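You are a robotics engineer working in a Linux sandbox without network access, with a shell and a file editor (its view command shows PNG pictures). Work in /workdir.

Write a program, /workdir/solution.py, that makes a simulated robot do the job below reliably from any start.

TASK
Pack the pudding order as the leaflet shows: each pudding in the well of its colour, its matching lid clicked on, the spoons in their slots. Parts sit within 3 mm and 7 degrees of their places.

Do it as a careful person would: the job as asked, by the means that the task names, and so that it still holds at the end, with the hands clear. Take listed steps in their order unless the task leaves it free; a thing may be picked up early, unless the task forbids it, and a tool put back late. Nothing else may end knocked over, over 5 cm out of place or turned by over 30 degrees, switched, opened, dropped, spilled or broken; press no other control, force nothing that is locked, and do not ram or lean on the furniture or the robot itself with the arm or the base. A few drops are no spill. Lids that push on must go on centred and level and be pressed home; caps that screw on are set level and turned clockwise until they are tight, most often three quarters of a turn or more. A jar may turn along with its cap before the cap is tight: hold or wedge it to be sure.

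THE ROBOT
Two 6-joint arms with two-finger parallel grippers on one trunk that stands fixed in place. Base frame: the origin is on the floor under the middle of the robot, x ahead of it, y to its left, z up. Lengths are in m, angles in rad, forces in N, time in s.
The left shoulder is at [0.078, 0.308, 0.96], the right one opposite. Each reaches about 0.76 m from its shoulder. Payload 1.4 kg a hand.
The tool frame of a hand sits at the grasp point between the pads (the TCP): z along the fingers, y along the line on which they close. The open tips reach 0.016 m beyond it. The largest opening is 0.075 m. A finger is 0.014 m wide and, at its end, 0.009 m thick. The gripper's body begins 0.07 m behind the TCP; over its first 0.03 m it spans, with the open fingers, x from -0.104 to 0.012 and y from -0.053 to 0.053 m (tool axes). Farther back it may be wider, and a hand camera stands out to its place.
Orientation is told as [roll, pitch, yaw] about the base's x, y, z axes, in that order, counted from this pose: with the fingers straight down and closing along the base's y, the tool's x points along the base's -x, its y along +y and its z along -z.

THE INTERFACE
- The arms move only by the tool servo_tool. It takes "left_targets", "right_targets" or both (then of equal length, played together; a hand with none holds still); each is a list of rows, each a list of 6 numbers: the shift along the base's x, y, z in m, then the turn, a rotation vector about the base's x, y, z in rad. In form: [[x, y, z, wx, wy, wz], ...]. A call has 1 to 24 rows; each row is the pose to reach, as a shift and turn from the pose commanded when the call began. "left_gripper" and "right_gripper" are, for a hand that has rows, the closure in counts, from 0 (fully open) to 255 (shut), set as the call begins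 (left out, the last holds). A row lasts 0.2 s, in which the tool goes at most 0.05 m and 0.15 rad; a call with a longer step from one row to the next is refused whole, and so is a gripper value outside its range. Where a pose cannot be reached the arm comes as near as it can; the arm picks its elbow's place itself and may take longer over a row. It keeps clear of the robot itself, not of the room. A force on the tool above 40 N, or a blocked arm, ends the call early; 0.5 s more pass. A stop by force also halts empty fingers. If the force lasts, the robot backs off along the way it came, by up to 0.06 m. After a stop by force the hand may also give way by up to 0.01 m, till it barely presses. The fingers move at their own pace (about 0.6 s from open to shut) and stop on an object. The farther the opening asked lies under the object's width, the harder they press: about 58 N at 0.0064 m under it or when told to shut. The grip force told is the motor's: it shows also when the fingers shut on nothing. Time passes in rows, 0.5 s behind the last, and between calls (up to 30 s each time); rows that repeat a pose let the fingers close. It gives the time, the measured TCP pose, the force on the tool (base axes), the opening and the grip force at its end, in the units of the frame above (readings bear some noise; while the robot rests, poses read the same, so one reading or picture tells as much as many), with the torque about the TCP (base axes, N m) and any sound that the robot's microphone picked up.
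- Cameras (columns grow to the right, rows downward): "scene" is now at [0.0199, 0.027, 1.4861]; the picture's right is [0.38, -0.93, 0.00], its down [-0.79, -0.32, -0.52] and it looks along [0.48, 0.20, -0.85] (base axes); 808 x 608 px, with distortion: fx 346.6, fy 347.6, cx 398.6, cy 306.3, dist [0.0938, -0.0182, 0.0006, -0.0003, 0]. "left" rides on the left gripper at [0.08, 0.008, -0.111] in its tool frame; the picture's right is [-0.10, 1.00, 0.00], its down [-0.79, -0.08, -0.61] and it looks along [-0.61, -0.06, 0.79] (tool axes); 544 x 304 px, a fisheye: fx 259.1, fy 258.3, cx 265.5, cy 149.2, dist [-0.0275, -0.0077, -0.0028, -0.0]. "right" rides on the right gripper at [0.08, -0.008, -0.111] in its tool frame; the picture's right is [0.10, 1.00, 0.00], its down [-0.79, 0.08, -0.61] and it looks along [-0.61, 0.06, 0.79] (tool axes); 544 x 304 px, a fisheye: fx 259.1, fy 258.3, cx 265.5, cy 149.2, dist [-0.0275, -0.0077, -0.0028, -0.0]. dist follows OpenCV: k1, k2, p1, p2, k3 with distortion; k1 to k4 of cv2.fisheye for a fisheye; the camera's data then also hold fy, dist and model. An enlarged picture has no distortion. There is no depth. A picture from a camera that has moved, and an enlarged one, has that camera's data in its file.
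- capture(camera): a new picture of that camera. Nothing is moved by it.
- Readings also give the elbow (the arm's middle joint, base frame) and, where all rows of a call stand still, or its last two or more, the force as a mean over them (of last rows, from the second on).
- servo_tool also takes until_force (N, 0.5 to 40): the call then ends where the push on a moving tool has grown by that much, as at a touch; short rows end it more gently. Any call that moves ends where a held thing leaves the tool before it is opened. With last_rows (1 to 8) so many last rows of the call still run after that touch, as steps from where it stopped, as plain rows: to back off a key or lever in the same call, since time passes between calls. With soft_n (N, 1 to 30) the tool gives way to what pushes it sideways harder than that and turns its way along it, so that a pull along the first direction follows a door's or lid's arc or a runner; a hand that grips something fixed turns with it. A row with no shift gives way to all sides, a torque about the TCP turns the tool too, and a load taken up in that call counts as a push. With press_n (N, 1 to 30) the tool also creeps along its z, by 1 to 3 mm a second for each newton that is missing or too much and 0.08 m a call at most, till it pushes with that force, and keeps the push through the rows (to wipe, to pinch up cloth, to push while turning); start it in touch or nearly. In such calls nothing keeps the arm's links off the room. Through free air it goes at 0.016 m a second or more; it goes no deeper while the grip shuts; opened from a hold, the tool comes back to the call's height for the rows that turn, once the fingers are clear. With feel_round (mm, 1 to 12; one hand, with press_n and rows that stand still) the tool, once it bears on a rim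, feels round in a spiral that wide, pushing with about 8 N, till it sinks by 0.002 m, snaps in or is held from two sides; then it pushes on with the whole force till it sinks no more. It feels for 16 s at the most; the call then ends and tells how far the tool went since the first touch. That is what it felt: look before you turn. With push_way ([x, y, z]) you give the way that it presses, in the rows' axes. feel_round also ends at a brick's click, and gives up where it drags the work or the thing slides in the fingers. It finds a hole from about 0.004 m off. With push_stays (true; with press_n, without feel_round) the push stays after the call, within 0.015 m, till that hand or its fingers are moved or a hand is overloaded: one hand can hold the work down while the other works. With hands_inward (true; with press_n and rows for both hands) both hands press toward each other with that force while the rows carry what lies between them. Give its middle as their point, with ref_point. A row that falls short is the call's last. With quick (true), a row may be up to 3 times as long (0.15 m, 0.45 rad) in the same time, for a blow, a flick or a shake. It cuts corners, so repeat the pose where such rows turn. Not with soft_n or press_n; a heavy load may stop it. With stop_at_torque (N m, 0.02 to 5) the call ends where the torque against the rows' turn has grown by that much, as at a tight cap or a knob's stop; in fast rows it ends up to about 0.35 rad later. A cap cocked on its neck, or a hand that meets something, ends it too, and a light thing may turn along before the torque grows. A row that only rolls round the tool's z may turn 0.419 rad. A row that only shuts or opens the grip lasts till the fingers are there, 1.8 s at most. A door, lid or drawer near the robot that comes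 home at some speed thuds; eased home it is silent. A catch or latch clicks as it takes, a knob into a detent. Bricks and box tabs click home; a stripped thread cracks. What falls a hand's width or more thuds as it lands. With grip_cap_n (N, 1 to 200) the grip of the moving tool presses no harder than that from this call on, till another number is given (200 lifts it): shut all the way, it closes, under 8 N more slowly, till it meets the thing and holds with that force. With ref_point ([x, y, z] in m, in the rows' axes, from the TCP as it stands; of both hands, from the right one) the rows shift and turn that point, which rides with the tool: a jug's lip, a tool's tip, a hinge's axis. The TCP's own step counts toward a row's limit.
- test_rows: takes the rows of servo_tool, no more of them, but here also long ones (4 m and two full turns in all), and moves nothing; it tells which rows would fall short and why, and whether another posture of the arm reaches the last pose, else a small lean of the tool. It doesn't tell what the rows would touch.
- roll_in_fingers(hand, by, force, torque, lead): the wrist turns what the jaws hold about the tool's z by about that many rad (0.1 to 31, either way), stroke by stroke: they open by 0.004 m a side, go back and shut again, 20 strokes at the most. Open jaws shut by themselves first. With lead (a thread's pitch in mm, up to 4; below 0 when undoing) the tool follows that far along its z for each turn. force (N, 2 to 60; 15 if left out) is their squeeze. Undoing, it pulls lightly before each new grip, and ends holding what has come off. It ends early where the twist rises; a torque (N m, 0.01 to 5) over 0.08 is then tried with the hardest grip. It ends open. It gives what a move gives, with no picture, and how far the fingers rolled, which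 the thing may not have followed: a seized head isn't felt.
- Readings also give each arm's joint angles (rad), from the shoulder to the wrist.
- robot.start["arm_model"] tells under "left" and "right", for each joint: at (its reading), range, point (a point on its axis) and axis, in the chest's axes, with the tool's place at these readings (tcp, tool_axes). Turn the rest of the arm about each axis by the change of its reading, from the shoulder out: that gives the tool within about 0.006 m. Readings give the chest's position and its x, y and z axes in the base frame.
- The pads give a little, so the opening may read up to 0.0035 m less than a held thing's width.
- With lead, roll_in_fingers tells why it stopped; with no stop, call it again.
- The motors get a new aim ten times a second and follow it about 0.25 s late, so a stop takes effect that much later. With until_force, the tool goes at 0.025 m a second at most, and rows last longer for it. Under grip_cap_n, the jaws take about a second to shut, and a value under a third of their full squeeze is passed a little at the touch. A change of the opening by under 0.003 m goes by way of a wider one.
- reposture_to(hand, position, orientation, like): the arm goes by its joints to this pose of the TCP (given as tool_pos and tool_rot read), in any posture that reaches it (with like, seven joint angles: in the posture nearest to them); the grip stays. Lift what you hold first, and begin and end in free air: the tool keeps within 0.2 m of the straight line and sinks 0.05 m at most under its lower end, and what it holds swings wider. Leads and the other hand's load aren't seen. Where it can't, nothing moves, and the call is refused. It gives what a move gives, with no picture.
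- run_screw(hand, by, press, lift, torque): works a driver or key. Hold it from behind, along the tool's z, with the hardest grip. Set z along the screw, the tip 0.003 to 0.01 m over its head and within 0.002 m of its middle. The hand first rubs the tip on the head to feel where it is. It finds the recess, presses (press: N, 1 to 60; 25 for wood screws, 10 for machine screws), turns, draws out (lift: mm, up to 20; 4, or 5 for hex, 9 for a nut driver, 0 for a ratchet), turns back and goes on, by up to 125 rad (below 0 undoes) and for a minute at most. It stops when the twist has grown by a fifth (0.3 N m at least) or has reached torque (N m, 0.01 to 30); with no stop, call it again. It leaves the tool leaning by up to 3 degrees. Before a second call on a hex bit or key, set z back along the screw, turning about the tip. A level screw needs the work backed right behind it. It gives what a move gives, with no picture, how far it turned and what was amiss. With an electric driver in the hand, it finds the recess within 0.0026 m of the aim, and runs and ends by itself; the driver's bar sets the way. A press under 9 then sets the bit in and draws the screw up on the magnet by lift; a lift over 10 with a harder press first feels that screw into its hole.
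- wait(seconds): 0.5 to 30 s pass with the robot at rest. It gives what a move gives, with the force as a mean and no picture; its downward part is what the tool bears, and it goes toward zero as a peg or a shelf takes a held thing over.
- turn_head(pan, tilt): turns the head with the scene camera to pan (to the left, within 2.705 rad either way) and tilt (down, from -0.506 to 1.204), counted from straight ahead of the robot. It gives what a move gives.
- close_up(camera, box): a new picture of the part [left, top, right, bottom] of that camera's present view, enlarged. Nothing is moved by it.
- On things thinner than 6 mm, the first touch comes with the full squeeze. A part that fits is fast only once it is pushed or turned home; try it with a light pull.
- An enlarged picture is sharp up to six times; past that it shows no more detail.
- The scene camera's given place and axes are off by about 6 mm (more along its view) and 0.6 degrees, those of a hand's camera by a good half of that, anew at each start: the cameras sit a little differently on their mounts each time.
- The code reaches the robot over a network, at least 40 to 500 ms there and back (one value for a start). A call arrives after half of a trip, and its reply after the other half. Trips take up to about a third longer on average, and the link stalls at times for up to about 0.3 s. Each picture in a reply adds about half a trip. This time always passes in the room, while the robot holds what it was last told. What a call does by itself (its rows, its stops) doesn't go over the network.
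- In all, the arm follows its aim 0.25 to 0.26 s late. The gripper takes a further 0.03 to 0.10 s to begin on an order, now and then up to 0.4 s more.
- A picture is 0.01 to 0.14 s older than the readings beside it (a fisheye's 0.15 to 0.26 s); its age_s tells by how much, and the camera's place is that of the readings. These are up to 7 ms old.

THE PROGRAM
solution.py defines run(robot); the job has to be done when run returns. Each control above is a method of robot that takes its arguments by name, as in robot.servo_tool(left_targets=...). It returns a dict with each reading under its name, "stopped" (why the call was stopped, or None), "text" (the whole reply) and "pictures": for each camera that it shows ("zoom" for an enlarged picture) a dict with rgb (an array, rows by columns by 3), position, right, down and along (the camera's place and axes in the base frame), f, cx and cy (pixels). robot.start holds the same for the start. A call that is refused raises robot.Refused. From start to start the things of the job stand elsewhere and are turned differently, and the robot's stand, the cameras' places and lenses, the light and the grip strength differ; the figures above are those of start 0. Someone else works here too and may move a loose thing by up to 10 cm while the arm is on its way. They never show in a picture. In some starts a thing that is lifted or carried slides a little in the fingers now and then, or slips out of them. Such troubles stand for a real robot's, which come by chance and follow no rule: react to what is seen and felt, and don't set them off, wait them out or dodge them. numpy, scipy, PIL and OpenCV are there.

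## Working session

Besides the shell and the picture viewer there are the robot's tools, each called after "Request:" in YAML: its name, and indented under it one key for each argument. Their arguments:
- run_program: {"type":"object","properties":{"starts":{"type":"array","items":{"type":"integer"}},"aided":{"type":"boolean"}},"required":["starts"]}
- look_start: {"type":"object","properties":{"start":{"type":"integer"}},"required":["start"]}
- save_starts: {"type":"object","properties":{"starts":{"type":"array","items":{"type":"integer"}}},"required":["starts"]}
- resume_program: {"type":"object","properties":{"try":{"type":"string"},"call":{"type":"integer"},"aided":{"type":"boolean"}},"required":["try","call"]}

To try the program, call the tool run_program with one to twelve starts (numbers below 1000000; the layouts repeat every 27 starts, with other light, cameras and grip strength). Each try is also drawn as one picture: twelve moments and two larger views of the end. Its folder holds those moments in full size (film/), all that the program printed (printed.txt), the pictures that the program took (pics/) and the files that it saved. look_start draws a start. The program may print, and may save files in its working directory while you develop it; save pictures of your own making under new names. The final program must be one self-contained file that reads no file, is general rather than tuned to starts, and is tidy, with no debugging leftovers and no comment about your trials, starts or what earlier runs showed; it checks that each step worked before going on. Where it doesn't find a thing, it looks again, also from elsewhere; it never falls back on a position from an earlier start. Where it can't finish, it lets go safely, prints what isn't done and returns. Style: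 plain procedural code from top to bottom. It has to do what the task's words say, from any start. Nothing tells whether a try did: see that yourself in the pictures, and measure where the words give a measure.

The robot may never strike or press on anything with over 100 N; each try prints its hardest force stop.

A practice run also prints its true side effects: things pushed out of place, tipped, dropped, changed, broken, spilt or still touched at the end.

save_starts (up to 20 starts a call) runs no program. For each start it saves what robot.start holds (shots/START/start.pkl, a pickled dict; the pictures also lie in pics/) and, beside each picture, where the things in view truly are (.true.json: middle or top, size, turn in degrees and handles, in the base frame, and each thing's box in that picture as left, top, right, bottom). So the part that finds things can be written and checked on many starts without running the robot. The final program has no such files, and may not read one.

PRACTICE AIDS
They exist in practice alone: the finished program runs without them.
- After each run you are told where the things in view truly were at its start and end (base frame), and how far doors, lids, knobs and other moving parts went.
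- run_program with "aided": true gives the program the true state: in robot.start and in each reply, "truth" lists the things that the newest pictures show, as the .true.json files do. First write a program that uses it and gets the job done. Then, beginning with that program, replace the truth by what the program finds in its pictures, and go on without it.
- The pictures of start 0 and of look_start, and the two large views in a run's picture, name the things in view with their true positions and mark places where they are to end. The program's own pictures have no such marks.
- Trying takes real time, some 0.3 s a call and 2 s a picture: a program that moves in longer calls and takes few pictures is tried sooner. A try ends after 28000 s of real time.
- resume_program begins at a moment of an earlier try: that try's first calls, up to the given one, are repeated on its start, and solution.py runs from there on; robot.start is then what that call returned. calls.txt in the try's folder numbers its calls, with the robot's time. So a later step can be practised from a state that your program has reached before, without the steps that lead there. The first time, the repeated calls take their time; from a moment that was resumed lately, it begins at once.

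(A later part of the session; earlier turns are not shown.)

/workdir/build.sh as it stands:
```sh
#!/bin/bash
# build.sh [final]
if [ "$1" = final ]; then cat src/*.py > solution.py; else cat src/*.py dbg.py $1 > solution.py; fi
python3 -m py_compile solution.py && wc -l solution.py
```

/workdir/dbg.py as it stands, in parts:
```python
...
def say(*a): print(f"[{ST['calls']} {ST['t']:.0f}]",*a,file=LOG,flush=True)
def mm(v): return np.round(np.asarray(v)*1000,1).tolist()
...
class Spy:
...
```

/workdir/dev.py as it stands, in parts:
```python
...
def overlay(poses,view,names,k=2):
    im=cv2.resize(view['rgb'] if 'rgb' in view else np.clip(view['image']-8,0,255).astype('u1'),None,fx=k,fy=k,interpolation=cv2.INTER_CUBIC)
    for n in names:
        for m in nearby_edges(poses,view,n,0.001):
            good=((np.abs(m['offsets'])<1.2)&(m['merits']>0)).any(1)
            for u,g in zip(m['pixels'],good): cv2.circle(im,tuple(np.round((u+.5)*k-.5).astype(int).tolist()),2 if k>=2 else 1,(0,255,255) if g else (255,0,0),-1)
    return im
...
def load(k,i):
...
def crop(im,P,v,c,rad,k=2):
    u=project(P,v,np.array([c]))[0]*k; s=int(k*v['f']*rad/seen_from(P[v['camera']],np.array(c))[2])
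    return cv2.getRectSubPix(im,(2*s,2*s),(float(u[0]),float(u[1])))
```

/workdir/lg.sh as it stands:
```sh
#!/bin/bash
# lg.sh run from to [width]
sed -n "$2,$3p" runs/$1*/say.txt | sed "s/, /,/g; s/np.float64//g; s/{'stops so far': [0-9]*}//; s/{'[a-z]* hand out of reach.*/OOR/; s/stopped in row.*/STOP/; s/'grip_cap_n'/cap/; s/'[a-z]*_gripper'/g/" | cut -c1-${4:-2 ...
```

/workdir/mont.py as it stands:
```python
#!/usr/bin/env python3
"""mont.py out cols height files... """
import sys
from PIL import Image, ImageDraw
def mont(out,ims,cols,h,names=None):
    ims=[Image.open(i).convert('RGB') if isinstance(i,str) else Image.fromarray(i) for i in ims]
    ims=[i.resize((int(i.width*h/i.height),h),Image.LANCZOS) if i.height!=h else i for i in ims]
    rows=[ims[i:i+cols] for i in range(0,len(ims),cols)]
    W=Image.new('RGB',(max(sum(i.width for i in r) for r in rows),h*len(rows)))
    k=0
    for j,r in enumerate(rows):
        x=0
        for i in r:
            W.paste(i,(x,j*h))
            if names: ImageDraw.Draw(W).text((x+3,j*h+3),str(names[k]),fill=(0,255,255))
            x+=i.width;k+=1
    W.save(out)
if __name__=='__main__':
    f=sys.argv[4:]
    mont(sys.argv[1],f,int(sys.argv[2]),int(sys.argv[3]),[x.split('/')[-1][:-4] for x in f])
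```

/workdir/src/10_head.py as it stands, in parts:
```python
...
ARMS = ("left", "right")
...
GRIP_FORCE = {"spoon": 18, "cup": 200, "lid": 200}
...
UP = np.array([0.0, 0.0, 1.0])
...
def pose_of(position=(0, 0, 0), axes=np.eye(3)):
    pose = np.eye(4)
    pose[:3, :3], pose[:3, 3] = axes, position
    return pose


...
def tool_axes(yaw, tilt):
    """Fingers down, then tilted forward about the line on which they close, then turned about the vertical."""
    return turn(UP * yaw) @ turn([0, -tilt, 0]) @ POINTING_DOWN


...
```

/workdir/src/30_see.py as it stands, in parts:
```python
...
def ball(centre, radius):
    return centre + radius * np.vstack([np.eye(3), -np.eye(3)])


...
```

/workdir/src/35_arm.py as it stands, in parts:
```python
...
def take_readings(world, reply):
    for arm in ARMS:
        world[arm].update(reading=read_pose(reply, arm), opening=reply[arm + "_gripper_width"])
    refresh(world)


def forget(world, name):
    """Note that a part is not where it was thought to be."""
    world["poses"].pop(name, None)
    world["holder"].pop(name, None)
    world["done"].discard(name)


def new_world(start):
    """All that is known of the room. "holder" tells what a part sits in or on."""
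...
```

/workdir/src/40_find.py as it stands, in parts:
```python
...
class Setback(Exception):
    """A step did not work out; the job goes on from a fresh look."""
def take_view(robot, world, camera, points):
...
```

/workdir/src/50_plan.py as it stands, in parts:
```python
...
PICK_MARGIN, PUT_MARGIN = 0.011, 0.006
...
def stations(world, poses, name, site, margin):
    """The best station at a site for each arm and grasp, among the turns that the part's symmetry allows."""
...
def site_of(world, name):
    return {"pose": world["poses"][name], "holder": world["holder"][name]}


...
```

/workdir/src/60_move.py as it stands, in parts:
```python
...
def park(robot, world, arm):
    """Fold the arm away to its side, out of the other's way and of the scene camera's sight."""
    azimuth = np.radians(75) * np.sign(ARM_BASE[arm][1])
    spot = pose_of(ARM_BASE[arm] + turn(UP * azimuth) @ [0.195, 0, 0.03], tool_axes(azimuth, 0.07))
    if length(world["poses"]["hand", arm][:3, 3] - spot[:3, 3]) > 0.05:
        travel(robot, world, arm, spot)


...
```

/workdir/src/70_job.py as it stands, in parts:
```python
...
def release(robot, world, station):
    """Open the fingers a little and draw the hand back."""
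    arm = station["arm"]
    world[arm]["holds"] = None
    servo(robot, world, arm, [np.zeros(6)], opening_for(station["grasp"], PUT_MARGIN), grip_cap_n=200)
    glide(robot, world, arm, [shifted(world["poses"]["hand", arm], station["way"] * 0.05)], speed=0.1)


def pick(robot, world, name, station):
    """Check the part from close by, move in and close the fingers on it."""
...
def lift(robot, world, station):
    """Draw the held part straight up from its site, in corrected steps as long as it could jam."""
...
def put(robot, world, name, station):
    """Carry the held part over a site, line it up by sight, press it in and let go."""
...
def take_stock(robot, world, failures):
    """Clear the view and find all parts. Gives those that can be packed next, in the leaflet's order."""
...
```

```bash
cd /workdir && ./lg.sh 016_start25 1 400 260 | grep -v "seek\|homed\|SURVEY\|MOUNT" | awk '/TEST|RAISE|wait|inhand|cap: [0-9]*,g: 255|STOP|Error/' | sed 's/hand \[.*inhand/inhand/; s/cmd \[0.0,0.0,0.0\] \[0.0,0.0,0.0\]//' | cut -c1-150; echo;  ./lg.sh 016_start1 1 400 300 | grep -v "seek\|homed\|SURVEY\|MOUNT" | sed 's/hand \[.*inhand/inhand/' | cut -c1-200
```

```text
[6 7] TEST 0.026 200
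[17 42]   servo l 1  miss [0.6,-0.2,0.9] [-0.1,-0.2,0.0] F [-0.9,-0.1,-0.2] w 0.2 40.3 {cap: 200,g: 255}  
[17 42] RAISE the fingers did not close on it
[23 51] TEST 0.03 10
[29 70]   servo l 1  miss [0.3,1.0,-1.7] [0.1,0.1,-0.2] F [-3.3,0.7,0.8] w 0.1 37.7 {cap: 10,g: 255}  
[29 70] RAISE the fingers did not close on it
[35 80] TEST 0.033 10
[46 106]   servo r 1  miss [-0.1,-0.2,-0.4] [-0.2,-0.0,0.1] F [-0.3,-0.7,-0.2] w 0.0 0.0 {cap: 10,g: 255}  
[46 106] RAISE the fingers did not close on it
[81 163] TEST 0.033 40
KeyError: ('cup','cocoa')

[1 3]   servo l 13 cmd [-176.4,65.3,24.0] [1.9,-4.2,74.8] miss [-0.4,-1.0,-1.4] [0.1,0.3,-0.4] F [0.1,1.1,1.0] w 75.0 0.1   
[2 7]   servo r 13 cmd [-226.8,-283.5,23.3] [-3.0,-3.3,-75.0] miss [0.1,2.1,-0.7] [0.1,0.5,0.1] F [0.2,2.4,-1.2] w 74.9 0.0   
[6 7] TEST 2 78 0.4 0.009 18
[6 7] no station
[6 7] TEST 3 78 0.4 0.003 18
[6 7] no station
[6 7] TEST 1 78 0.15 0.003 200
[6 7] PICK spoon:1 l 78 0.022 spin -36.8 cost 0.6 stand:1 [634.3,-23.2,748.1] real 37
[7 31]   servo l 21 cmd [515.3,-502.6,-74.0] [28.2,-79.3,-93.0] miss [-0.9,1.2,3.1] [-0.5,-0.2,0.1] F [-5.1,2.3,1.3] w 75.0 0.0 {g: 0}  
[8 32]   servo l 1 cmd [6.6,-6.5,-1.0] [-0.6,-0.8,-1.4] miss [-0.3,0.7,-1.7] [-0.1,0.0,0.2] F [-2.8,1.1,0.5] w 75.0 0.0   
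[11 32] LOOK fit58 l spoon:1 ok hand [-3.6,-6.4,-3.8] [0.9,0.1,-2.0] bias [-3.6,-6.4,-3.8] [0.9,0.1,-2.0]  target [-0.1,0.0,0.4] [-0.0,0.0,-0.3] fix [0.92,0.88] l/cucoc=0.89 l/sp0=0.99 l/sp1=0.99 s/cu
[12 39]   servo l 5 cmd [5.0,4.1,-37.3] [-0.4,-0.3,1.7] miss [1.5,-2.9,3.7] [0.2,-0.5,-0.4] F [0.7,-0.2,0.8] w 43.9 0.0 {g: 105}  
[14 39] LOOK fit59 l spoon:1 ok hand [0.0,0.3,0.3] [0.0,-0.0,0.1] bias [-3.5,-6.1,-3.5] [0.9,0.1,-1.9]  target [-0.4,0.1,-0.3] [0.1,0.1,-0.1] fix [0.87,0.78] l/cucoc=0.88 l/sp0=1.00 l/sp1=0.96 s/cucoc
[15 43]   servo l 8 cmd [-1.6,2.4,-46.8] [-0.1,0.6,0.3] miss [-1.2,-0.9,-2.2] [0.1,0.2,0.1] F [0.8,-0.1,-0.1] w 43.9 0.0   
[16 44]   servo l 1 cmd [0.0,0.0,0.0] [0.0,0.0,0.0] miss [0.7,0.6,0.4] [-0.1,-0.2,0.2] F [-1.5,0.5,0.7] w 19.0 52.1 {cap: 200,g: 255}  
[17 45]   servo l 3 cmd [-0.0,0.0,20.0] [-0.0,0.0,0.0] miss [0.4,0.3,-5.2] [0.1,0.2,-0.1] F [1.9,-0.7,-0.7] w 19.1 52.3   
[18 47]   servo l 4 cmd [-0.5,-0.3,34.7] [-0.1,-0.2,0.1] miss [0.3,0.2,0.4] [0.1,0.1,-0.0] F [2.3,-1.1,-0.8] w 19.1 52.0   
[19 49]   servo l 4 cmd [3.8,-3.3,-16.6] [-0.2,-0.1,0.4] miss [-1.5,0.5,3.8] [-0.0,0.3,-0.2] F [-0.1,0.9,0.8] w 19.1 51.8   
[23 49] LOOK fit65 l None FAIL inhand [-0.4,0.4,-1.1] [-0.1,1.3,0.3] fix [0.93,0.82] l/cucoc=0.27 l/sp0=1.00 l/sp1=0.86 s/cucoc=0.04 s/sp1=0.85
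[23 49] TRUTH [([0.679,0.028,0.795],-135.0),([0.64,-0.015,0.833],-134.0),([0.382,-0.269,0.795],-135.0),([0.339,-0.311,0.795],-135.0)] est [636.7,-26.1,833.1]
[24 59]   servo l 2 cmd [0.9,-0.8,-3.0] [0.1,-0.1,0.1] miss [0.2,0.1,0.3] [-0.0,0.2,-0.0] F [-1.3,0.1,0.6] w 19.1 52.1   
[25 60]   servo l 2 cmd [0.1,-0.3,-0.9] [0.0,-0.1,0.0] miss [1.2,0.2,3.1] [-0.3,-0.5,0.3] F [-0.8,1.1,0.6] w 1.0 51.5   
[25 60] RAISE it has slipped in the fingers
[25 60] FORGET spoon:1
[26 62]   servo l 1 cmd [0.0,0.0,0.0] [0.0,0.0,0.0] miss [0.2,-0.2,0.1] [-0.1,-0.2,-0.0] F [-0.4,-0.1,0.4] w 34.2 0.1 {cap: 200,g: 139}  
[27 64]   servo l 5 cmd [-0.1,0.0,50.0] [0.0,-0.0,-0.0] miss [-0.5,1.4,-11.5] [0.4,0.7,0.0] F [0.3,0.6,-0.6] w 34.2 0.1   
[28 68]   servo l 21 cmd [-522.4,504.1,83.4] [-26.8,79.1,92.8] miss [0.4,-1.4,6.5] [0.6,-0.3,0.0] F [-1.5,-3.3,-2.2] w 34.2 0.0   
[29 69]   servo l 1 cmd [-6.7,6.4,1.1] [-0.9,0.3,1.4] miss [0.2,-0.0,0.3] [-0.1,0.1,0.2] F [0.0,-1.4,-1.2] w 34.2 0.0   
[29 69] TEST 0 78 0.4 0.006 35
[29 69] PICK spoon:0 l 78 0.022 spin -23.0 cost 0.2 stand:0 [676.9,18.8,748.4] real 128
[30 74]   servo l 21 cmd [557.0,-458.5,-107.3] [36.0,-72.0,-82.3] miss [-1.1,-0.3,2.4] [-0.0,0.1,0.0] F [-5.8,2.1,0.8] w 44.5 0.1 {g: 105}  
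[31 76]   servo l 4 cmd [7.2,-5.9,-13.4] [-0.3,-0.9,-1.2] miss [0.5,0.1,0.6] [-0.2,-0.1,0.0] F [-0.5,0.1,1.3] w 44.5 0.0   
[35 76] LOOK fit71 l spoon:0 ok hand [0.7,-0.3,-0.2] [0.1,-0.1,0.2] bias [-5.2,-4.5,-3.6] [0.0,-0.7,-2.1]  target [-0.3,0.3,-0.0] [0.1,-0.1,-0.2] fix [0.79,0.9] l/cucoc=0.33 l/sp0=1.00 s/cuman=0.15 s/
[36 86]   servo l 7 cmd [1.7,-1.3,-45.1] [0.8,0.8,0.0] miss [-1.0,0.0,-0.9] [0.0,0.4,-0.3] F [-0.6,0.6,-0.2] w 44.5 0.1   
[37 88]   servo l 1 cmd [0.0,0.0,0.0] [0.0,0.0,0.0] miss [0.9,0.3,0.5] [0.0,-0.4,-0.1] F [-1.0,-0.2,1.9] w 19.2 30.0 {cap: 35,g: 255}  
[38 90]   servo l 3 cmd [0.0,-0.0,20.0] [0.0,0.0,0.0] miss [-1.1,-2.6,-5.6] [0.1,0.1,-0.0] F [0.9,0.2,-2.3] w 19.1 29.7   
[39 91]   servo l 4 cmd [1.1,2.6,34.6] [-0.1,-0.1,0.0] miss [-0.4,0.9,-3.0] [0.2,0.5,0.1] F [2.1,-2.3,-2.0] w 19.1 29.5   
[40 92]   servo l 3 cmd [3.4,-5.0,-13.4] [-0.1,-0.2,0.7] miss [1.5,2.3,7.7] [-0.1,-0.4,-0.1] F [-1.7,1.0,0.7] w 19.1 29.7   
[42 92] LOOK fit74 l None ok inhand [0.0,-0.3,-0.3] [0.1,-0.5,-0.1] fix [0.7,0.96] l/sp0=0.83 s/cuman=0.38 s/cucoc=0.05
[42 92] TRUTH [([0.685,0.029,0.836],-135.0),([0.689,-0.049,0.749],48.0),([0.382,-0.269,0.795],-135.0),([0.339,-0.311,0.795],-135.0)] est [684.3,18.6,837.8]
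[43 96]   servo l 2 cmd [-2.0,-3.6,-6.1] [-0.0,0.3,0.1] miss [0.8,-0.2,2.7] [-0.0,-0.6,0.0] F [2.4,-0.1,0.2] w 19.0 30.3   
[44 97]   servo l 2 cmd [-1.1,-0.6,-3.4] [0.0,0.5,-0.0] miss [0.3,-0.8,2.0] [-0.2,-0.1,-0.0] F [-0.3,0.7,-0.3] w 19.0 29.8   
[45 98]   servo l 2 cmd [-0.4,0.6,-2.2] [0.1,0.3,0.0] miss [-0.5,0.7,-3.0] [0.1,0.5,0.1] F [-0.3,0.1,0.7] w 19.0 30.4   
[46 99]   servo l 2 cmd [0.6,-0.5,2.0] [-0.0,-0.2,-0.1] miss [-0.3,0.1,-1.6] [0.0,0.2,0.1] F [-0.8,0.3,0.0] w 19.0 29.6   
[47 100]   servo l 2 cmd [0.3,-0.2,1.6] [-0.0,-0.2,-0.1] miss [0.6,-0.3,0.5] [-0.2,-0.3,-0.0] F [-0.6,0.8,0.6] w 19.0 30.1   
[48 102]   servo l 2 cmd [0.0,0.0,-10.0] [0.0,0.0,0.0] miss [1.1,0.2,6.1] [-0.2,-0.4,0.1] F [0.5,-0.1,0.5] w 0.0 3.5  STOP
[48 102] RAISE the left arm was stopped: STOP
[48 102] FORGET spoon:0
[49 103]   servo l 1 cmd [0.0,0.0,0.0] [0.0,0.0,0.0] miss [-0.1,-0.2,-0.3] [0.0,0.0,0.0] F [-0.4,0.5,0.3] w 34.0 0.0 {cap: 200,g: 139}  
[50 105]   servo l 5 cmd [-0.1,0.1,50.0] [-0.0,-0.0,-0.0] miss [-1.3,0.8,-8.8] [0.3,0.5,-0.0] F [-0.5,0.3,-0.6] w 34.0 0.1   
[51 110]   servo l 21 cmd [-545.9,454.0,85.5] [-32.5,70.9,80.8] miss [0.7,-0.7,7.0] [0.2,-0.8,0.4] F [-0.1,-1.2,-1.7] w 34.0 0.1   
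[52 111]   servo l 2 cmd [-19.7,16.3,3.1] [-2.5,0.7,3.4] miss [-0.2,-0.6,0.8] [0.1,0.3,-0.3] F [0.9,-0.3,0.7] w 34.0 0.0   
```

```bash
cd /workdir && for r in 30 45 39 41; do grep -o "inhand \[[^]]*\] \[[^]]*\]" runs/015_start$r/say.txt | sed 's/inhand //; s/, /,/g' | tr '\n' ';'; echo; done; grep -n "TEST\|PICK\|homed\|LOOK" runs/016_start25/say.txt | cut -c1-220 | sed 's/, /,/g' | head -12; export OMP_NUM_THREADS=1; cat > tmp/v.py <<'E'
import sys; sys.path.insert(0,'.')
from dev import *
ims=[];nms=[]
for run,i,n in [('16.1',59,1),('16.1',65,1),('16.1',74,0),('15.39',83,2)]:
    r=load(run,i); v=r['views'][0]; P=r['out']
    ims.append(crop(overlay(P,v,[],3),P,v,P['hand','left'][:3,3],0.035,3)); nms.append(f'{run} {i}')
mont('tmp/a.png',ims,4,450,nms)
E
python3 tmp/v.py
```

```text
[0.5,-1.6,-0.9] [0.5,-0.3,-0.7];[-0.0,-0.6,-4.6] [0.2,-0.0,-0.2];[-1.7,-2.4,-0.9] [0.3,-0.1,-1.2];[1.6,-1.5,-1.1] [0.1,0.4,-0.0];[-0.1,-0.4,-0.4] [-0.2,-0.1,-0.4];[0.2,-0.1,-1.4] [0.0,-0.1,-0.0];[-2.1,2.3,4.7] [-0.1,-4.3,0.1];[-1.0,-1.2,7.1] [0.2,0.5,-0.4];[2.2,0.1,-2.1] [-0.1,0.2,0.1];[0.4,0.1,-0.4] [-0.4,-0.1,0.1];[0.1,-0.0,-0.6] [0.0,-0.1,-0.0];[-1.0,-0.0,-1.6] [0.2,0.0,-0.0];[-0.8,-0.1,0.8] [0.4,0.3,-0.1];[0.1,0.0,0.3] [0.0,0.2,-0.0];
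[-2.3,-1.5,0.6] [0.5,-1.1,-0.6];[-0.8,1.5,-2.1] [0.0,-1.1,-0.1];[-3.4,-1.4,-0.4] [0.7,-0.7,-0.7];[-0.9,-0.6,-2.4] [0.7,-0.6,0.3];[-0.7,-0.8,-0.2] [0.8,-0.4,0.2];[-0.8,-0.0,-0.4] [0.3,-0.1,-0.1];[-1.7,0.3,-2.1] [-0.0,0.4,0.0];[-4.4,1.8,-0.8] [0.1,-0.5,-0.1];[-1.6,-0.8,-2.4] [0.5,1.9,-0.4];[-0.3,-0.1,-0.9] [-0.0,-0.2,-0.0];[0.9,0.2,-0.8] [0.1,0.3,-0.1];[-0.7,0.1,-0.1] [0.1,0.2,-0.0];[0.9,0.3,-1.5] [0.0,0.4,0.0];[0.7,0.3,-1.8] [-0.0,0.4,0.0];
[0.2,0.6,1.8] [0.1,-2.4,0.5];[-0.2,-1.1,-0.2] [0.5,-0.9,-0.5];[-1.0,0.0,-0.9] [0.0,-0.1,0.1];[-0.9,-0.6,-2.1] [0.3,-0.0,0.3];[-1.3,-0.2,-1.5] [0.1,-0.4,-0.1];[1.5,0.4,-0.3] [0.0,0.4,-0.1];[-0.0,0.2,-0.0] [0.1,0.2,-0.0];[-0.2,-0.1,-0.7] [-0.0,-0.4,0.0];[-0.9,0.2,0.5] [0.1,0.1,-0.1];[-0.9,-0.2,-0.6] [0.2,0.0,-0.1];[-1.1,-0.0,-1.0] [-0.1,0.2,0.0];[-1.4,0.0,-0.2] [-0.2,0.3,0.0];
[-0.9,-1.5,-1.7] [0.7,-0.4,-1.1];[-0.3,-0.8,1.9] [0.3,-0.6,-0.7];[-1.3,-0.3,0.8] [0.4,-0.4,0.2];[1.0,0.4,1.7] [-0.3,-1.7,0.0];[-1.7,-0.2,-0.6] [0.1,-0.3,-0.1];[-0.7,0.5,-2.4] [-0.1,0.1,0.1];[-1.7,0.1,-1.2] [-0.2,-0.3,0.1];[0.8,0.3,-1.7] [0.3,0.5,-0.0];[0.6,0.6,-1.5] [-0.1,-0.0,0.0];[1.3,0.5,-1.9] [0.0,0.4,-0.0];
16:[6 7] TEST 0.026 200
17:[6 7] PICK cup:cocoa l 69 0.049081564767232105 spin -38.2 cost 1.0 None [650.1,46.7,748.0] real 34
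21:[11 29] LOOK fit65 l cup:cocoa ok hand [-13.7,-4.8,7.9] [1.0,-2.7,-2.6] bias [-13.7,-4.8,7.9] [1.0,-2.7,-2.6]  target [-0.0,0.0,-0.0] [0.0,-0.0,-0.0] fix [0.94,0.0] l/cucoc=0.87 l/sp0=1.00 s/cucoc=0.89
23:[14 36] LOOK fit68 l cup:cocoa ok hand [0.1,0.7,0.4] [0.0,0.1,-0.0] bias [-13.3,-4.2,8.3] [1.1,-2.6,-2.6]  target [0.1,-0.5,-0.0] [-0.0,-0.0,0.0] fix [0.0,0.0] l/cucoc=0.77 s/cucoc=0.89
26:[16 40]  homed [0.4,-0.3,1.1] in 1
36:[23 51] TEST 0.03 10
37:[23 51] PICK cup:cocoa l 69 0.045 spin -38.6 cost 1.0 None [667.9,33.9,748.0] real 91
40:[27 62] LOOK fit73 l cup:cocoa ok hand [0.1,-0.1,-0.3] [0.1,0.0,-0.0] bias [-13.3,-4.4,8.0] [1.2,-2.6,-2.6]  target [-0.0,0.1,-0.0] [-0.0,-0.0,0.0] fix [0.0,0.0] l/cucoc=0.77 s/cucoc=0.96
42:[28 66]  homed [0.2,0.4,-2.4] in 0
52:[35 80] TEST 0.033 10
53:[35 80] PICK cup:cocoa r 69 0.04065710270051224 spin 57.8 cost 1.1 None [678.5,25.7,748.0] real 133
57:[40 90] LOOK fit77 r cup:cocoa ok hand [-9.4,1.5,2.9] [1.1,2.0,-2.8] bias [-9.4,1.5,2.9] [1.1,2.0,-2.8]  target [0.8,-0.7,0.0] [0.0,-0.0,0.0] fix [0.96,0.0] r/sp3=0.91 r/cucoc=0.89 s/cucoc=0.96
```

View /workdir/tmp/a.png

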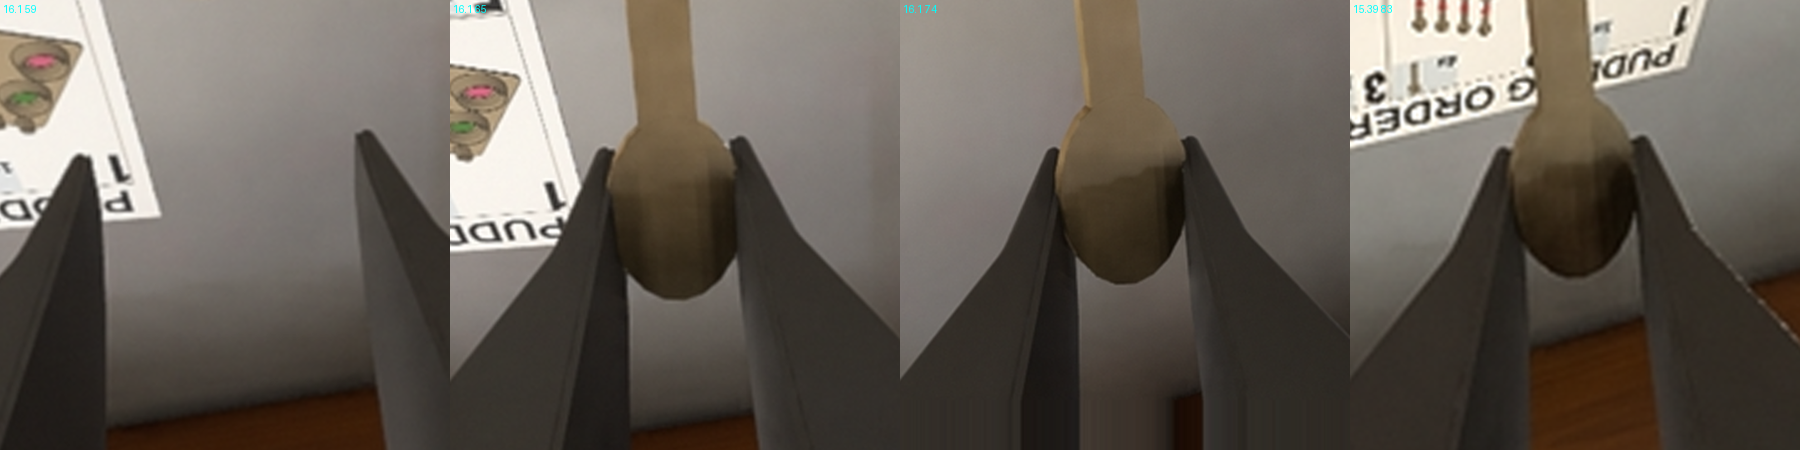

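```bash
cd /workdir && cat > exp.py <<'E'
def run(robot):
    global grasps
    robot=Spy(robot); world=new_world(robot.start); P=world['poses']
    try:
        take_stock(robot,world,collections.Counter())
        for stand,deg,skew,z,bite,force in [(0,78,0.4,0.08,0.009,18),(1,60,0.4,0.052,0.007,18),(2,78,0.4,0.08,0.004,6),(3,60,0,0.08,0.004,18)]:
            name=[n for n,h in world['holder'].items() if h==('stand',stand)][0]
            G=[{"tool":pose_of([0,0,z]-tool_axes(s,np.radians(deg))@UP*bite,tool_axes(s,np.radians(deg))),"width":0.022 if z>0.07 else 0.01,"cost":0} for s in (skew,-skew)]
            grasps=lambda kind:G; GRIP_FORCE['spoon']=force; say('TEST',stand,deg,skew,z,bite,force)
            st=min(stations(world,P,name,site_of(world,name),PICK_MARGIN),key=lambda s:s['cost'])
            if st['cost']==np.inf: say('no station'); continue
            arm=st['arm']; t0=None
            try:
                pick(robot,world,name,st); t0=ST['t']; lift(robot,world,st); W=[]
                for k in range(14):
                    if k<7: r=robot.r.wait(seconds=3)
                    else: r=robot.r.servo_tool(**{arm+'_targets':[[0,0,0.01*j,0,0,0] for j in (1,2,3,3,2,1,0,1,2,3,2,1,0)]})
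                    take_readings(world,r); W.append((round(r['time']-t0),mm(world[arm]['opening'])))
                    if world[arm]['opening']<0.004: break
                    if k%3==0: take_view(robot,world,arm,ball(P['hand',arm][:3,3],0.04))
                say('HOLD',W)
                if world[arm]['opening']<0.004: raise Setback('popped')
                put(robot,world,name,st); say('RESULT back in')
            except Setback:
                say('RESULT lost after',t0 and round(ST['t']-t0)); forget(world,name); release(robot,world,st)
            for a in ARMS: park(robot,world,a)
    except Exception: say(traceback.format_exc())
    pickle.dump(FITS,open('fits.pkl','wb'))
E
./build.sh exp.py
```

```text
1628 solution.py
```

Request:
run_program:
  starts: [23,24]

```text
start 23: the program ran to its end; ended at 362 s after 162 calls; force stops 0; side effects: none; picture: runs/017_start23/film.png
truly, at the start (base frame, m): matcha pudding middle [0.27, 0.205, 0.778], turned -64.0 degrees; mango pudding middle [0.568, 0.015, 0.778], turned 49.0 degrees; berry pudding middle [0.306, 0.325, 0.778], turned -148.0 degrees; cocoa pudding middle [0.501, 0.271, 0.778], turned 172.0 degrees; birch spoon middle [0.51, 0.2, 0.795], turned -90.0 degrees; birch spoon middle [0.51, 0.14, 0.795], turned -90.0 degrees; birch spoon middle [0.51, -0.22, 0.795], turned -90.0 degrees; birch spoon middle [0.51, -0.28, 0.795], turned -90.0 degrees; green pudding lid middle [0.601, -0.25, 0.755], turned 66.0 degrees; yellow pudding lid middle [0.433, -0.227, 0.755], turned -156.0 degrees; pink pudding lid middle [0.555, -0.093, 0.755], turned 129.0 degrees; brown pudding lid middle [0.3, -0.218, 0.755], turned -68.0 degrees; pulp carrier middle [0.38, -0.04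, 0.764], turned -90.0 degrees; pudding board middle [0.435, -0.04, 0.758], turned -90.0 degrees
truly, at the end (base frame, m): matcha pudding middle [0.27, 0.205, 0.778], turned -64.0 degrees; mango pudding middle [0.568, 0.015, 0.778], turned 49.0 degrees; berry pudding middle [0.306, 0.325, 0.778], turned -148.0 degrees; cocoa pudding middle [0.501, 0.271, 0.778], turned 172.0 degrees; birch spoon middle [0.481, 0.182, 0.749], turned 60.0 degrees; birch spoon middle [0.547, 0.101, 0.749], turned -100.0 degrees; birch spoon middle [0.539, -0.217, 0.772], turned 180.0 degrees; birch spoon middle [0.511, -0.28, 0.796], turned -90.0 degrees; green pudding lid middle [0.601, -0.25, 0.755], turned 66.0 degrees; yellow pudding lid middle [0.433, -0.227, 0.755], turned -156.0 degrees; pink pudding lid middle [0.555, -0.093, 0.755], turned 130.0 degrees; brown pudding lid middle [0.3, -0.218, 0.755], turned -67.0 degrees

start 24: the program ran to its end; ended at 360 s after 169 calls; force stops 0; side effects: none; picture: runs/017_start24/film.png
truly, at the start (base frame, m): matcha pudding middle [0.573, 0.197, 0.778], turned 18.0 degrees; mango pudding middle [0.592, 0.116, 0.778], turned -22.0 degrees; berry pudding middle [0.257, 0.27, 0.778], turned 162.0 degrees; cocoa pudding middle [0.36, 0.334, 0.778], turned -46.0 degrees; birch spoon middle [0.51, 0.2, 0.795], turned -90.0 degrees; birch spoon middle [0.51, 0.14, 0.795], turned -90.0 degrees; birch spoon middle [0.51, -0.22, 0.795], turned -90.0 degrees; birch spoon middle [0.51, -0.28, 0.795], turned -90.0 degrees; green pudding lid middle [0.552, -0.344, 0.755], turned -26.0 degrees; yellow pudding lid middle [0.603, -0.176, 0.755], turned -165.0 degrees; pink pudding lid middle [0.334, -0.184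, 0.755], turned 57.0 degrees; brown pudding lid middle [0.305, -0.32, 0.755], turned -90.0 degrees; pulp carrier middle [0.38, -0.04, 0.764], turned -90.0 degrees; pudding board middle [0.435, -0.04, 0.758], turned -90.0 degrees
truly, at the end (base frame, m): matcha pudding middle [0.573, 0.197, 0.778], turned 18.0 degrees; mango pudding middle [0.592, 0.116, 0.778], turned -22.0 degrees; berry pudding middle [0.257, 0.27, 0.778], turned 162.0 degrees; cocoa pudding middle [0.36, 0.334, 0.778], turned -46.0 degrees; birch spoon middle [0.51, 0.2, 0.795], turned -86.0 degrees; birch spoon middle [0.54, 0.2, 0.749], turned -9.0 degrees; birch spoon middle [0.563, -0.221, 0.767], turned -180.0 degrees; birch spoon middle [0.517, -0.279, 0.795], turned -90.0 degrees; green pudding lid middle [0.552, -0.344, 0.755], turned -26.0 degrees; yellow pudding lid middle [0.603, -0.176, 0.755], turned -165.0 degrees; pink pudding lid middle [0.334, -0.184, 0.755], turned 57.0 degrees; brown pudding lid middle [0.305, -0.32, 0.755], turned -90.0 degrees
```

```bash
cd /workdir && for s in 23 24; do grep -h "TEST\|HOLD\|RESULT\|RAISE\|station\|Error" runs/017_start$s/say.txt | sed 's/, /,/g' | cut -c1-220; done
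```

```text
[6 7] TEST 0 78 0.4 0.08 0.009 18
[23 48] HOLD [(6,19.0),(10,19.0),(14,19.0),(17,19.0),(21,19.0),(25,19.0),(28,19.0),(32,19.0),(35,19.0),(39,19.0),(42,19.0),(45,19.0),(49,19.0),(52,19.0)]
[33 111] RAISE the left arm was stopped: stopped in row 4 (left hand): the held thing left the tool; the commanded pose is now the measured one
[33 111] RESULT lost after 66
[36 119] TEST 1 60 0.4 0.052 0.007 18
[49 134] HOLD [(6,12.8),(10,12.8),(14,12.7),(18,12.7),(21,12.7),(25,12.4),(29,12.4),(32,12.1),(35,12.1),(38,12.0),(42,12.0),(45,12.2),(48,12.1),(52,11.2)]
[50 185] RAISE the left arm was stopped: stopped in row 8 (left hand): the held thing left the tool; the commanded pose is now the measured one
[50 185] RESULT lost after 54
[53 192] TEST 2 78 0.4 0.08 0.004 6
[68 210] HOLD [(7,19.9),(11,20.0),(15,20.0),(18,20.0),(22,20.0),(26,20.0),(30,20.0),(33,20.0),(36,20.0),(40,20.0),(43,20.0),(46,20.0),(49,20.0),(53,20.0)]
[74 266] RAISE the left arm was stopped: stopped in row 4 (left hand): the held thing left the tool; the commanded pose is now the measured one
[74 266] RESULT lost after 60
[78 274] TEST 3 60 0 0.08 0.004 18
[94 293] HOLD [(6,20.8),(10,20.8),(14,20.8),(18,20.8),(21,20.8),(25,20.8),(29,20.8),(32,20.8),(36,20.8),(39,20.8),(42,20.8),(45,20.8),(49,20.8),(52,20.8)]
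[105 357] RESULT back in
[6 6] TEST 0 78 0.4 0.08 0.009 18
[23 45] HOLD [(6,20.0),(10,20.0),(13,20.0),(17,20.0),(20,20.0),(24,20.0),(28,20.0),(31,20.0),(34,20.0),(37,20.0),(40,20.0),(44,19.9),(47,19.9),(50,19.9)]
[32 104] RESULT back in
[33 109] TEST 1 60 0.4 0.052 0.007 18
[51 131] HOLD [(6,12.7),(10,12.6),(13,12.6),(17,12.4),(20,12.4),(24,12.5),(28,12.4),(31,12.5),(34,12.4),(37,11.4),(40,11.5),(44,11.2),(47,11.2),(50,11.1)]
[56 186] RAISE the right arm was stopped: stopped in row 2 (right hand): the held thing left the tool; the commanded pose is now the measured one
[56 186] RESULT lost after 58
[60 194] TEST 2 78 0.4 0.08 0.004 6
[78 215] HOLD [(6,20.0),(10,20.0),(13,20.0),(17,20.0),(20,20.0),(24,20.0),(28,20.0),(31,20.0),(34,20.0),(37,20.0),(40,20.0),(44,20.0),(47,20.0),(50,20.0)]
[85 271] RAISE the left arm was stopped: stopped in row 4 (left hand): the held thing left the tool; the commanded pose is now the measured one
[85 271] RESULT lost after 59
[89 280] TEST 3 60 0 0.08 0.004 18
[101 293] HOLD [(6,20.7),(10,20.7),(13,20.7),(17,20.7),(21,20.7),(24,20.7),(28,20.7),(31,20.7),(34,20.7),(37,20.7),(40,20.7),(44,20.7),(47,20.7),(50,20.7)]
[112 356] RESULT back in
```

```bash
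cd /workdir && for s in 23 24; do ./lg.sh 017_start$s 1 400 400 | sed 's/hand \[.*inhand/inhand/' | awk '/PUT/{f=1} f{print} /RESULT/{f=0}' | grep -v RAISE | cut -c1-170 | head -48; done
```

```text
[23 48] PUT spoon:2 l 78 0.022 spin -22.6 cost 0.6 stand:0
[24 99]   servo l 8 cmd [0.5,-1.5,-1.9] [-0.2,-0.4,-0.9] miss [-0.9,-0.6,-0.6] [-0.1,0.2,-0.1] F [-0.4,-0.2,0.9] w 19.0 15.3   
[26 99] LOOK fit77 l stand:0 ok inhand [0.0,-0.2,-1.5] [-0.1,0.6,-0.1] fix [0.97,0.87] l/cuman=0.79 l/cucoc=0.89 l/sp3=0.94 l/sp2=0.85 s/cucoc=0.77 s/sp3=0.97 s/sp2=0.70
[27 102]   servo l 3 cmd [1.3,2.2,-13.7] [-0.0,-0.7,0.4] miss [-0.0,-0.5,2.7] [0.0,0.2,0.1] F [0.7,0.3,1.1] w 18.9 15.0   
[28 103]   servo l 2 cmd [0.0,0.4,-4.5] [-0.0,-0.1,-0.1] miss [0.4,0.1,-1.4] [0.0,-0.2,0.2] F [0.7,-0.5,0.6] w 18.9 15.0   
[28 103]  homed [-0.7,-0.1,0.2] in 1
[29 105]   servo l 5 cmd [-0.5,-0.1,-25.0] [0.0,0.0,0.0] miss [5.1,-0.7,14.9] [-0.3,-3.1,-0.4] F [-1.6,-0.1,1.0] w 18.2 14.6   
[30 106]   servo l 2 cmd [-1.4,0.9,-10.1] [0.0,0.0,0.0] miss [2.2,-1.1,8.8] [-0.3,-1.6,-0.3] F [-2.7,0.4,6.2] w 18.2 15.4   
[31 108]   servo l 4 cmd [0.0,0.0,23.7] [0.0,0.0,0.0] miss [-5.9,-0.1,-21.6] [0.5,3.8,-0.2] F [0.3,-0.4,-0.3] w 17.7 14.8   
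[32 109]   servo l 4 cmd [-0.0,0.0,34.4] [0.0,0.0,0.0] miss [-11.7,1.3,-31.5] [1.0,6.7,0.3] F [2.9,-0.2,-10.0] w 18.1 15.9   
[33 111]   servo l 4 cmd [11.7,-1.3,32.0] [-1.0,-6.7,-0.3] miss [10.3,-0.0,23.3] [-0.3,-4.9,0.6] F [-1.9,1.0,0.0] w 0.0 0.1  STOP
[33 111] RESULT lost after 66
[49 134] PUT spoon:3 l 60 0.01 spin -22.0 cost 0.0 stand:1
[50 185]   servo l 8 cmd [0.9,-1.7,-3.8] [0.1,-0.1,-0.8] miss [0.3,-1.6,-0.6] [0.0,0.3,0.0] F [0.6,-0.4,0.5] w 0.0 0.0  STOP
[50 185] RESULT lost after 54
[68 210] PUT spoon:0 l 78 0.022 spin -22.4 cost 0.9 stand:2
[69 260]   servo l 5 cmd [-3.6,1.3,-13.2] [0.7,0.1,-0.3] miss [-1.1,1.1,-3.7] [0.2,0.4,0.1] F [-1.9,3.9,1.0] w 20.0 5.4   
[71 260] LOOK fit80 l stand:2 ok inhand [-2.3,-2.2,1.2] [0.2,-0.1,-1.2] fix [0.89,0.34] l/limat=0.94 l/sp1=1.00 l/sp0=0.87 s/limat=0.22 s/liman=0.43 s/liber=0.91 s/sp1=0.
[72 263]   servo l 3 cmd [-3.7,-1.1,-12.4] [0.8,-0.7,-0.1] miss [0.9,-0.7,1.2] [-0.5,0.2,0.2] F [0.1,0.6,0.7] w 20.0 5.2   
[73 264]   servo l 2 cmd [-0.6,0.7,-3.4] [0.3,-0.1,-0.1] miss [0.3,0.5,-0.6] [0.2,-0.2,0.1] F [2.4,-3.5,-0.6] w 20.0 5.0   
[73 264]  homed [-0.8,-0.6,-0.3] in 1
[74 266]   servo l 5 cmd [-0.5,-0.4,-25.0] [0.0,0.0,0.0] miss [0.2,0.5,13.5] [0.1,0.1,0.1] F [0.5,-1.3,-1.7] w 11.9 0.0  STOP
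[74 266] RESULT lost after 60
[94 293] PUT spoon:1 r 60 0.022 spin 0.8 cost 0.0 stand:3
[95 344]   servo r 5 cmd [-0.5,-0.8,-7.5] [-0.3,-0.0,-0.4] miss [1.0,-0.6,1.1] [0.2,-0.3,0.1] F [-0.1,-0.4,0.5] w 20.8 14.4   
[97 344] LOOK fit86 r stand:3 ok inhand [-1.6,-1.3,1.4] [0.5,-0.6,-0.8] fix [0.83,0.87] r/limat=0.93 r/liber=0.97 r/sp1=0.93 s/limat=0.90 s/liman=0.77 s/sp1=0.44
[98 348]   servo r 3 cmd [-2.3,-0.2,-16.6] [0.7,0.8,-0.2] miss [-2.2,-0.0,-1.6] [-0.5,-0.0,-0.1] F [0.4,0.3,1.5] w 20.8 14.7   
[99 349]   servo r 2 cmd [1.7,0.1,-1.1] [0.3,0.0,0.1] miss [-2.1,0.5,-1.5] [-0.1,0.1,-0.0] F [-0.5,-0.8,0.0] w 20.8 14.9   
[100 350]   servo r 2 cmd [2.1,-0.4,0.9] [0.2,-0.1,0.1] miss [0.4,-0.1,-0.7] [-0.1,-0.1,-0.0] F [-1.3,0.8,0.3] w 20.8 14.6   
[100 350]  homed [0.1,0.3,1.0] in 2
[101 352]   servo r 5 cmd [0.0,0.2,-25.0] [0.0,0.0,0.0] miss [2.3,0.8,1.3] [0.0,0.0,0.0] F [2.6,0.2,-1.3] w 20.8 14.6   
[102 354]   servo r 4 cmd [-1.4,-0.5,-18.4] [0.0,0.0,0.0] miss [2.9,-0.2,8.7] [0.1,-1.5,-0.1] F [-4.6,-0.6,6.7] w 20.8 15.0   
[103 355]   servo r 2 cmd [0.0,0.0,10.0] [0.0,0.0,0.0] miss [-0.6,-0.2,-8.7] [-0.0,0.7,-0.0] F [-0.8,0.9,-0.8] w 20.8 14.8   
[104 356]   servo r 1 cmd [0.0,0.0,0.0] [0.0,0.0,0.0] miss [-2.4,-0.4,-2.3] [0.1,0.7,0.1] F [0.1,0.3,-0.5] w 33.9 0.1 {cap: 200,g: 139}  
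[105 357]   servo r 5 cmd [-0.0,-0.0,50.1] [0.0,-0.0,-0.0] miss [0.3,0.9,-1.4] [-0.0,0.6,-0.1] F [2.6,0.0,-2.1] w 33.9 0.0   
[105 357] RESULT back in
[23 45] PUT spoon:2 l 78 0.022 spin -23.4 cost 0.4 stand:0
[24 94]   servo l 8 cmd [-1.6,0.0,-2.6] [0.2,0.6,0.0] miss [-0.4,-0.9,-0.4] [-0.1,-0.1,-0.0] F [-0.5,-0.6,0.5] w 19.9 15.4   
[26 94] LOOK fit79 l stand:0 ok inhand [0.7,0.2,-2.4] [0.0,0.9,0.1] fix [0.96,0.82] l/cumat=0.80 l/cuman=0.76 l/sp3=0.97 l/sp2=0.84 s/cumat=0.98 s/cuman=0.97 s/sp3=0.97 s
[27 97]   servo l 3 cmd [1.2,1.0,-13.0] [-0.3,-0.7,0.2] miss [-0.4,-0.0,0.2] [0.3,0.3,0.0] F [0.0,0.3,-1.1] w 19.9 15.7   
[27 97]  homed [0.7,-0.4,-3.2] in 0
[28 99]   servo l 5 cmd [0.5,-0.3,-25.0] [0.0,0.0,0.0] miss [-1.5,0.7,-1.2] [0.0,0.1,0.1] F [-0.7,0.1,2.2] w 19.9 15.1   
[29 101]   servo l 4 cmd [1.2,-0.6,-20.0] [0.0,0.0,0.0] miss [2.5,-0.4,9.5] [-0.3,-2.0,0.0] F [-4.3,1.3,5.0] w 19.2 15.3   
[30 102]   servo l 2 cmd [0.0,0.0,8.3] [0.0,0.0,0.0] miss [-0.9,-0.5,-7.3] [0.1,1.1,-0.1] F [-0.1,-0.7,-1.9] w 19.1 15.1   
[31 102]   servo l 1 cmd [0.0,0.0,0.0] [0.0,0.0,0.0] miss [-0.8,0.8,-2.3] [0.1,0.8,-0.1] F [0.2,0.8,-0.7] w 34.0 0.1 {cap: 200,g: 139}  
[32 104]   servo l 5 cmd [0.1,-0.0,50.0] [-0.0,-0.0,-0.0] miss [1.2,0.7,-1.0] [0.0,0.1,0.1] F [2.2,-1.1,-0.8] w 34.0 0.1   
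[32 104] RESULT back in
[51 131] PUT spoon:3 r 60 0.01 spin 22.8 cost 0.1 stand:1
[52 180]   servo r 5 cmd [-2.6,-1.8,-12.3] [-0.8,0.4,0.4] miss [-0.7,0.7,-0.1] [0.1,0.1,0.1] F [-0.7,-0.6,0.7] w 11.1 13.7   
[54 180] LOOK fit85 r stand:1 ok inhand [1.7,0.6,0.9] [-0.2,-1.7,0.4] fix [1.0,0.54] r/cumat=0.92 r/cuman=0.94 r/sp2=1.00 r/sp3=0.64 s/cumat=0.95 s/cuman=0.49 s/sp2=0.93 
[55 185]   servo r 3 cmd [2.5,-0.8,-12.8] [-1.0,1.1,-0.2] miss [-2.4,0.1,-3.3] [-0.3,0.1,0.1] F [-1.0,-1.0,-0.2] w 11.6 17.9   
[56 186]   servo r 2 cmd [1.9,-0.0,0.2] [0.2,-0.0,-0.1] miss [-0.7,0.1,0.1] [-0.1,-0.0,0.1] F [0.4,-0.1,0.2] w 0.0 44.4  STOP
[56 186] RESULT lost after 58
[78 215] PUT spoon:0 l 78 0.022 spin -23.2 cost 0.9 stand:2
[79 264]   servo l 5 cmd [-3.4,2.0,-11.2] [0.5,0.3,-0.7] miss [1.0,0.9,1.7] [-0.4,-0.1,0.4] F [-2.1,3.1,2.1] w 20.0 6.4   
[81 264] LOOK fit89 l stand:2 ok inhand [-0.0,-1.1,3.3] [0.0,-1.1,-0.4] fix [0.96,0.27] l/limat=0.94 l/liman=0.94 l/sp1=1.00 l/sp0=0.90 s/limat=0.93 s/liman=0.86 s/sp1=0.
[82 267]   servo l 3 cmd [-1.7,1.3,-15.3] [1.3,1.0,-0.2] miss [-0.9,0.7,-2.2] [0.6,0.0,-0.1] F [-5.0,5.0,1.7] w 20.0 6.2   
[83 268]   servo l 2 cmd [0.8,-0.7,-0.7] [-0.3,-0.0,0.1] miss [-1.0,-0.2,-0.4] [0.1,-0.1,-0.1] F [-0.9,1.6,0.4] w 20.0 6.3   
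[83 268]  homed [1.0,-0.3,0.3] in 1
[84 269]   servo l 5 cmd [0.7,-0.2,-25.0] [0.0,0.0,0.0] miss [3.3,-6.2,23.5] [-3.0,-2.0,0.1] F [-1.4,1.8,2.6] w 20.1 5.8   
[85 271]   servo l 4 cmd [0.0,0.0,23.5] [0.0,0.0,0.0] miss [-1.7,6.1,-28.6] [2.9,2.1,0.1] F [-2.1,3.4,1.0] w 9.9 0.1  STOP
[85 271] RESULT lost after 59
[101 293] PUT spoon:1 r 60 0.022 spin 0.6 cost 0.0 stand:3
[102 343]   servo r 8 cmd [-1.5,-1.5,-3.9] [-0.0,0.1,-1.5] miss [-0.3,-1.1,1.7] [-0.2,-0.1,0.1] F [-0.8,-0.4,1.3] w 20.7 15.4   
[104 343] LOOK fit93 r stand:3 ok inhand [-1.3,-2.6,0.9] [0.9,-1.2,-1.5] fix [0.8,0.86] r/limat=0.92 r/liman=0.88 r/sp1=0.94 s/limat=0.88 s/liman=0.88 s/sp1=0.55
[105 347]   servo r 3 cmd [0.3,1.2,-16.7] [1.9,1.4,-0.2] miss [-1.5,0.3,-2.6] [-0.2,0.0,-0.3] F [-1.2,0.3,0.8] w 20.7 15.3   
[106 348]   servo r 2 cmd [1.3,-0.1,-0.4] [0.1,-0.0,0.2] miss [-1.5,-0.1,-1.1] [0.2,0.2,0.2] F [-0.5,0.4,0.6] w 20.7 15.8   
[107 349]   servo r 2 cmd [1.5,-0.1,0.8] [-0.1,-0.1,-0.1] miss [0.2,0.8,-0.0] [0.0,0.1,-0.0] F [-0.9,-1.0,1.0] w 20.7 15.5   
[107 349]  homed [0.3,-0.9,0.3] in 2
[108 351]   servo r 5 cmd [0.2,-0.6,-25.0] [0.0,0.0,0.0] miss [4.5,0.4,4.4] [0.1,-1.0,0.1] F [-0.4,-0.3,0.9] w 20.7 15.7   
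[109 352]   servo r 4 cmd [-1.4,-0.5,-20.6] [0.0,0.0,0.0] miss [5.4,0.5,7.9] [0.1,-1.6,-0.1] F [1.4,-0.2,1.9] w 20.7 15.4   
[110 353]   servo r 3 cmd [0.0,0.0,12.3] [0.0,0.0,0.0] miss [-4.6,-0.4,-10.5] [-0.1,1.5,0.1] F [1.3,0.6,-1.3] w 20.7 15.8   
[111 354]   servo r 1 cmd [0.0,0.0,0.0] [0.0,0.0,0.0] miss [-1.7,0.1,-2.5] [-0.1,0.7,-0.0] F [1.0,-0.3,-0.3] w 33.7 0.0 {cap: 200,g: 139}  
[112 356]   servo r 5 cmd [-0.7,-0.1,50.3] [-0.0,0.0,0.0] miss [-3.2,-0.9,-3.2] [0.0,0.6,-0.0] F [-0.6,-0.6,-1.4] w 33.7 0.1   
[112 356] RESULT back in
```

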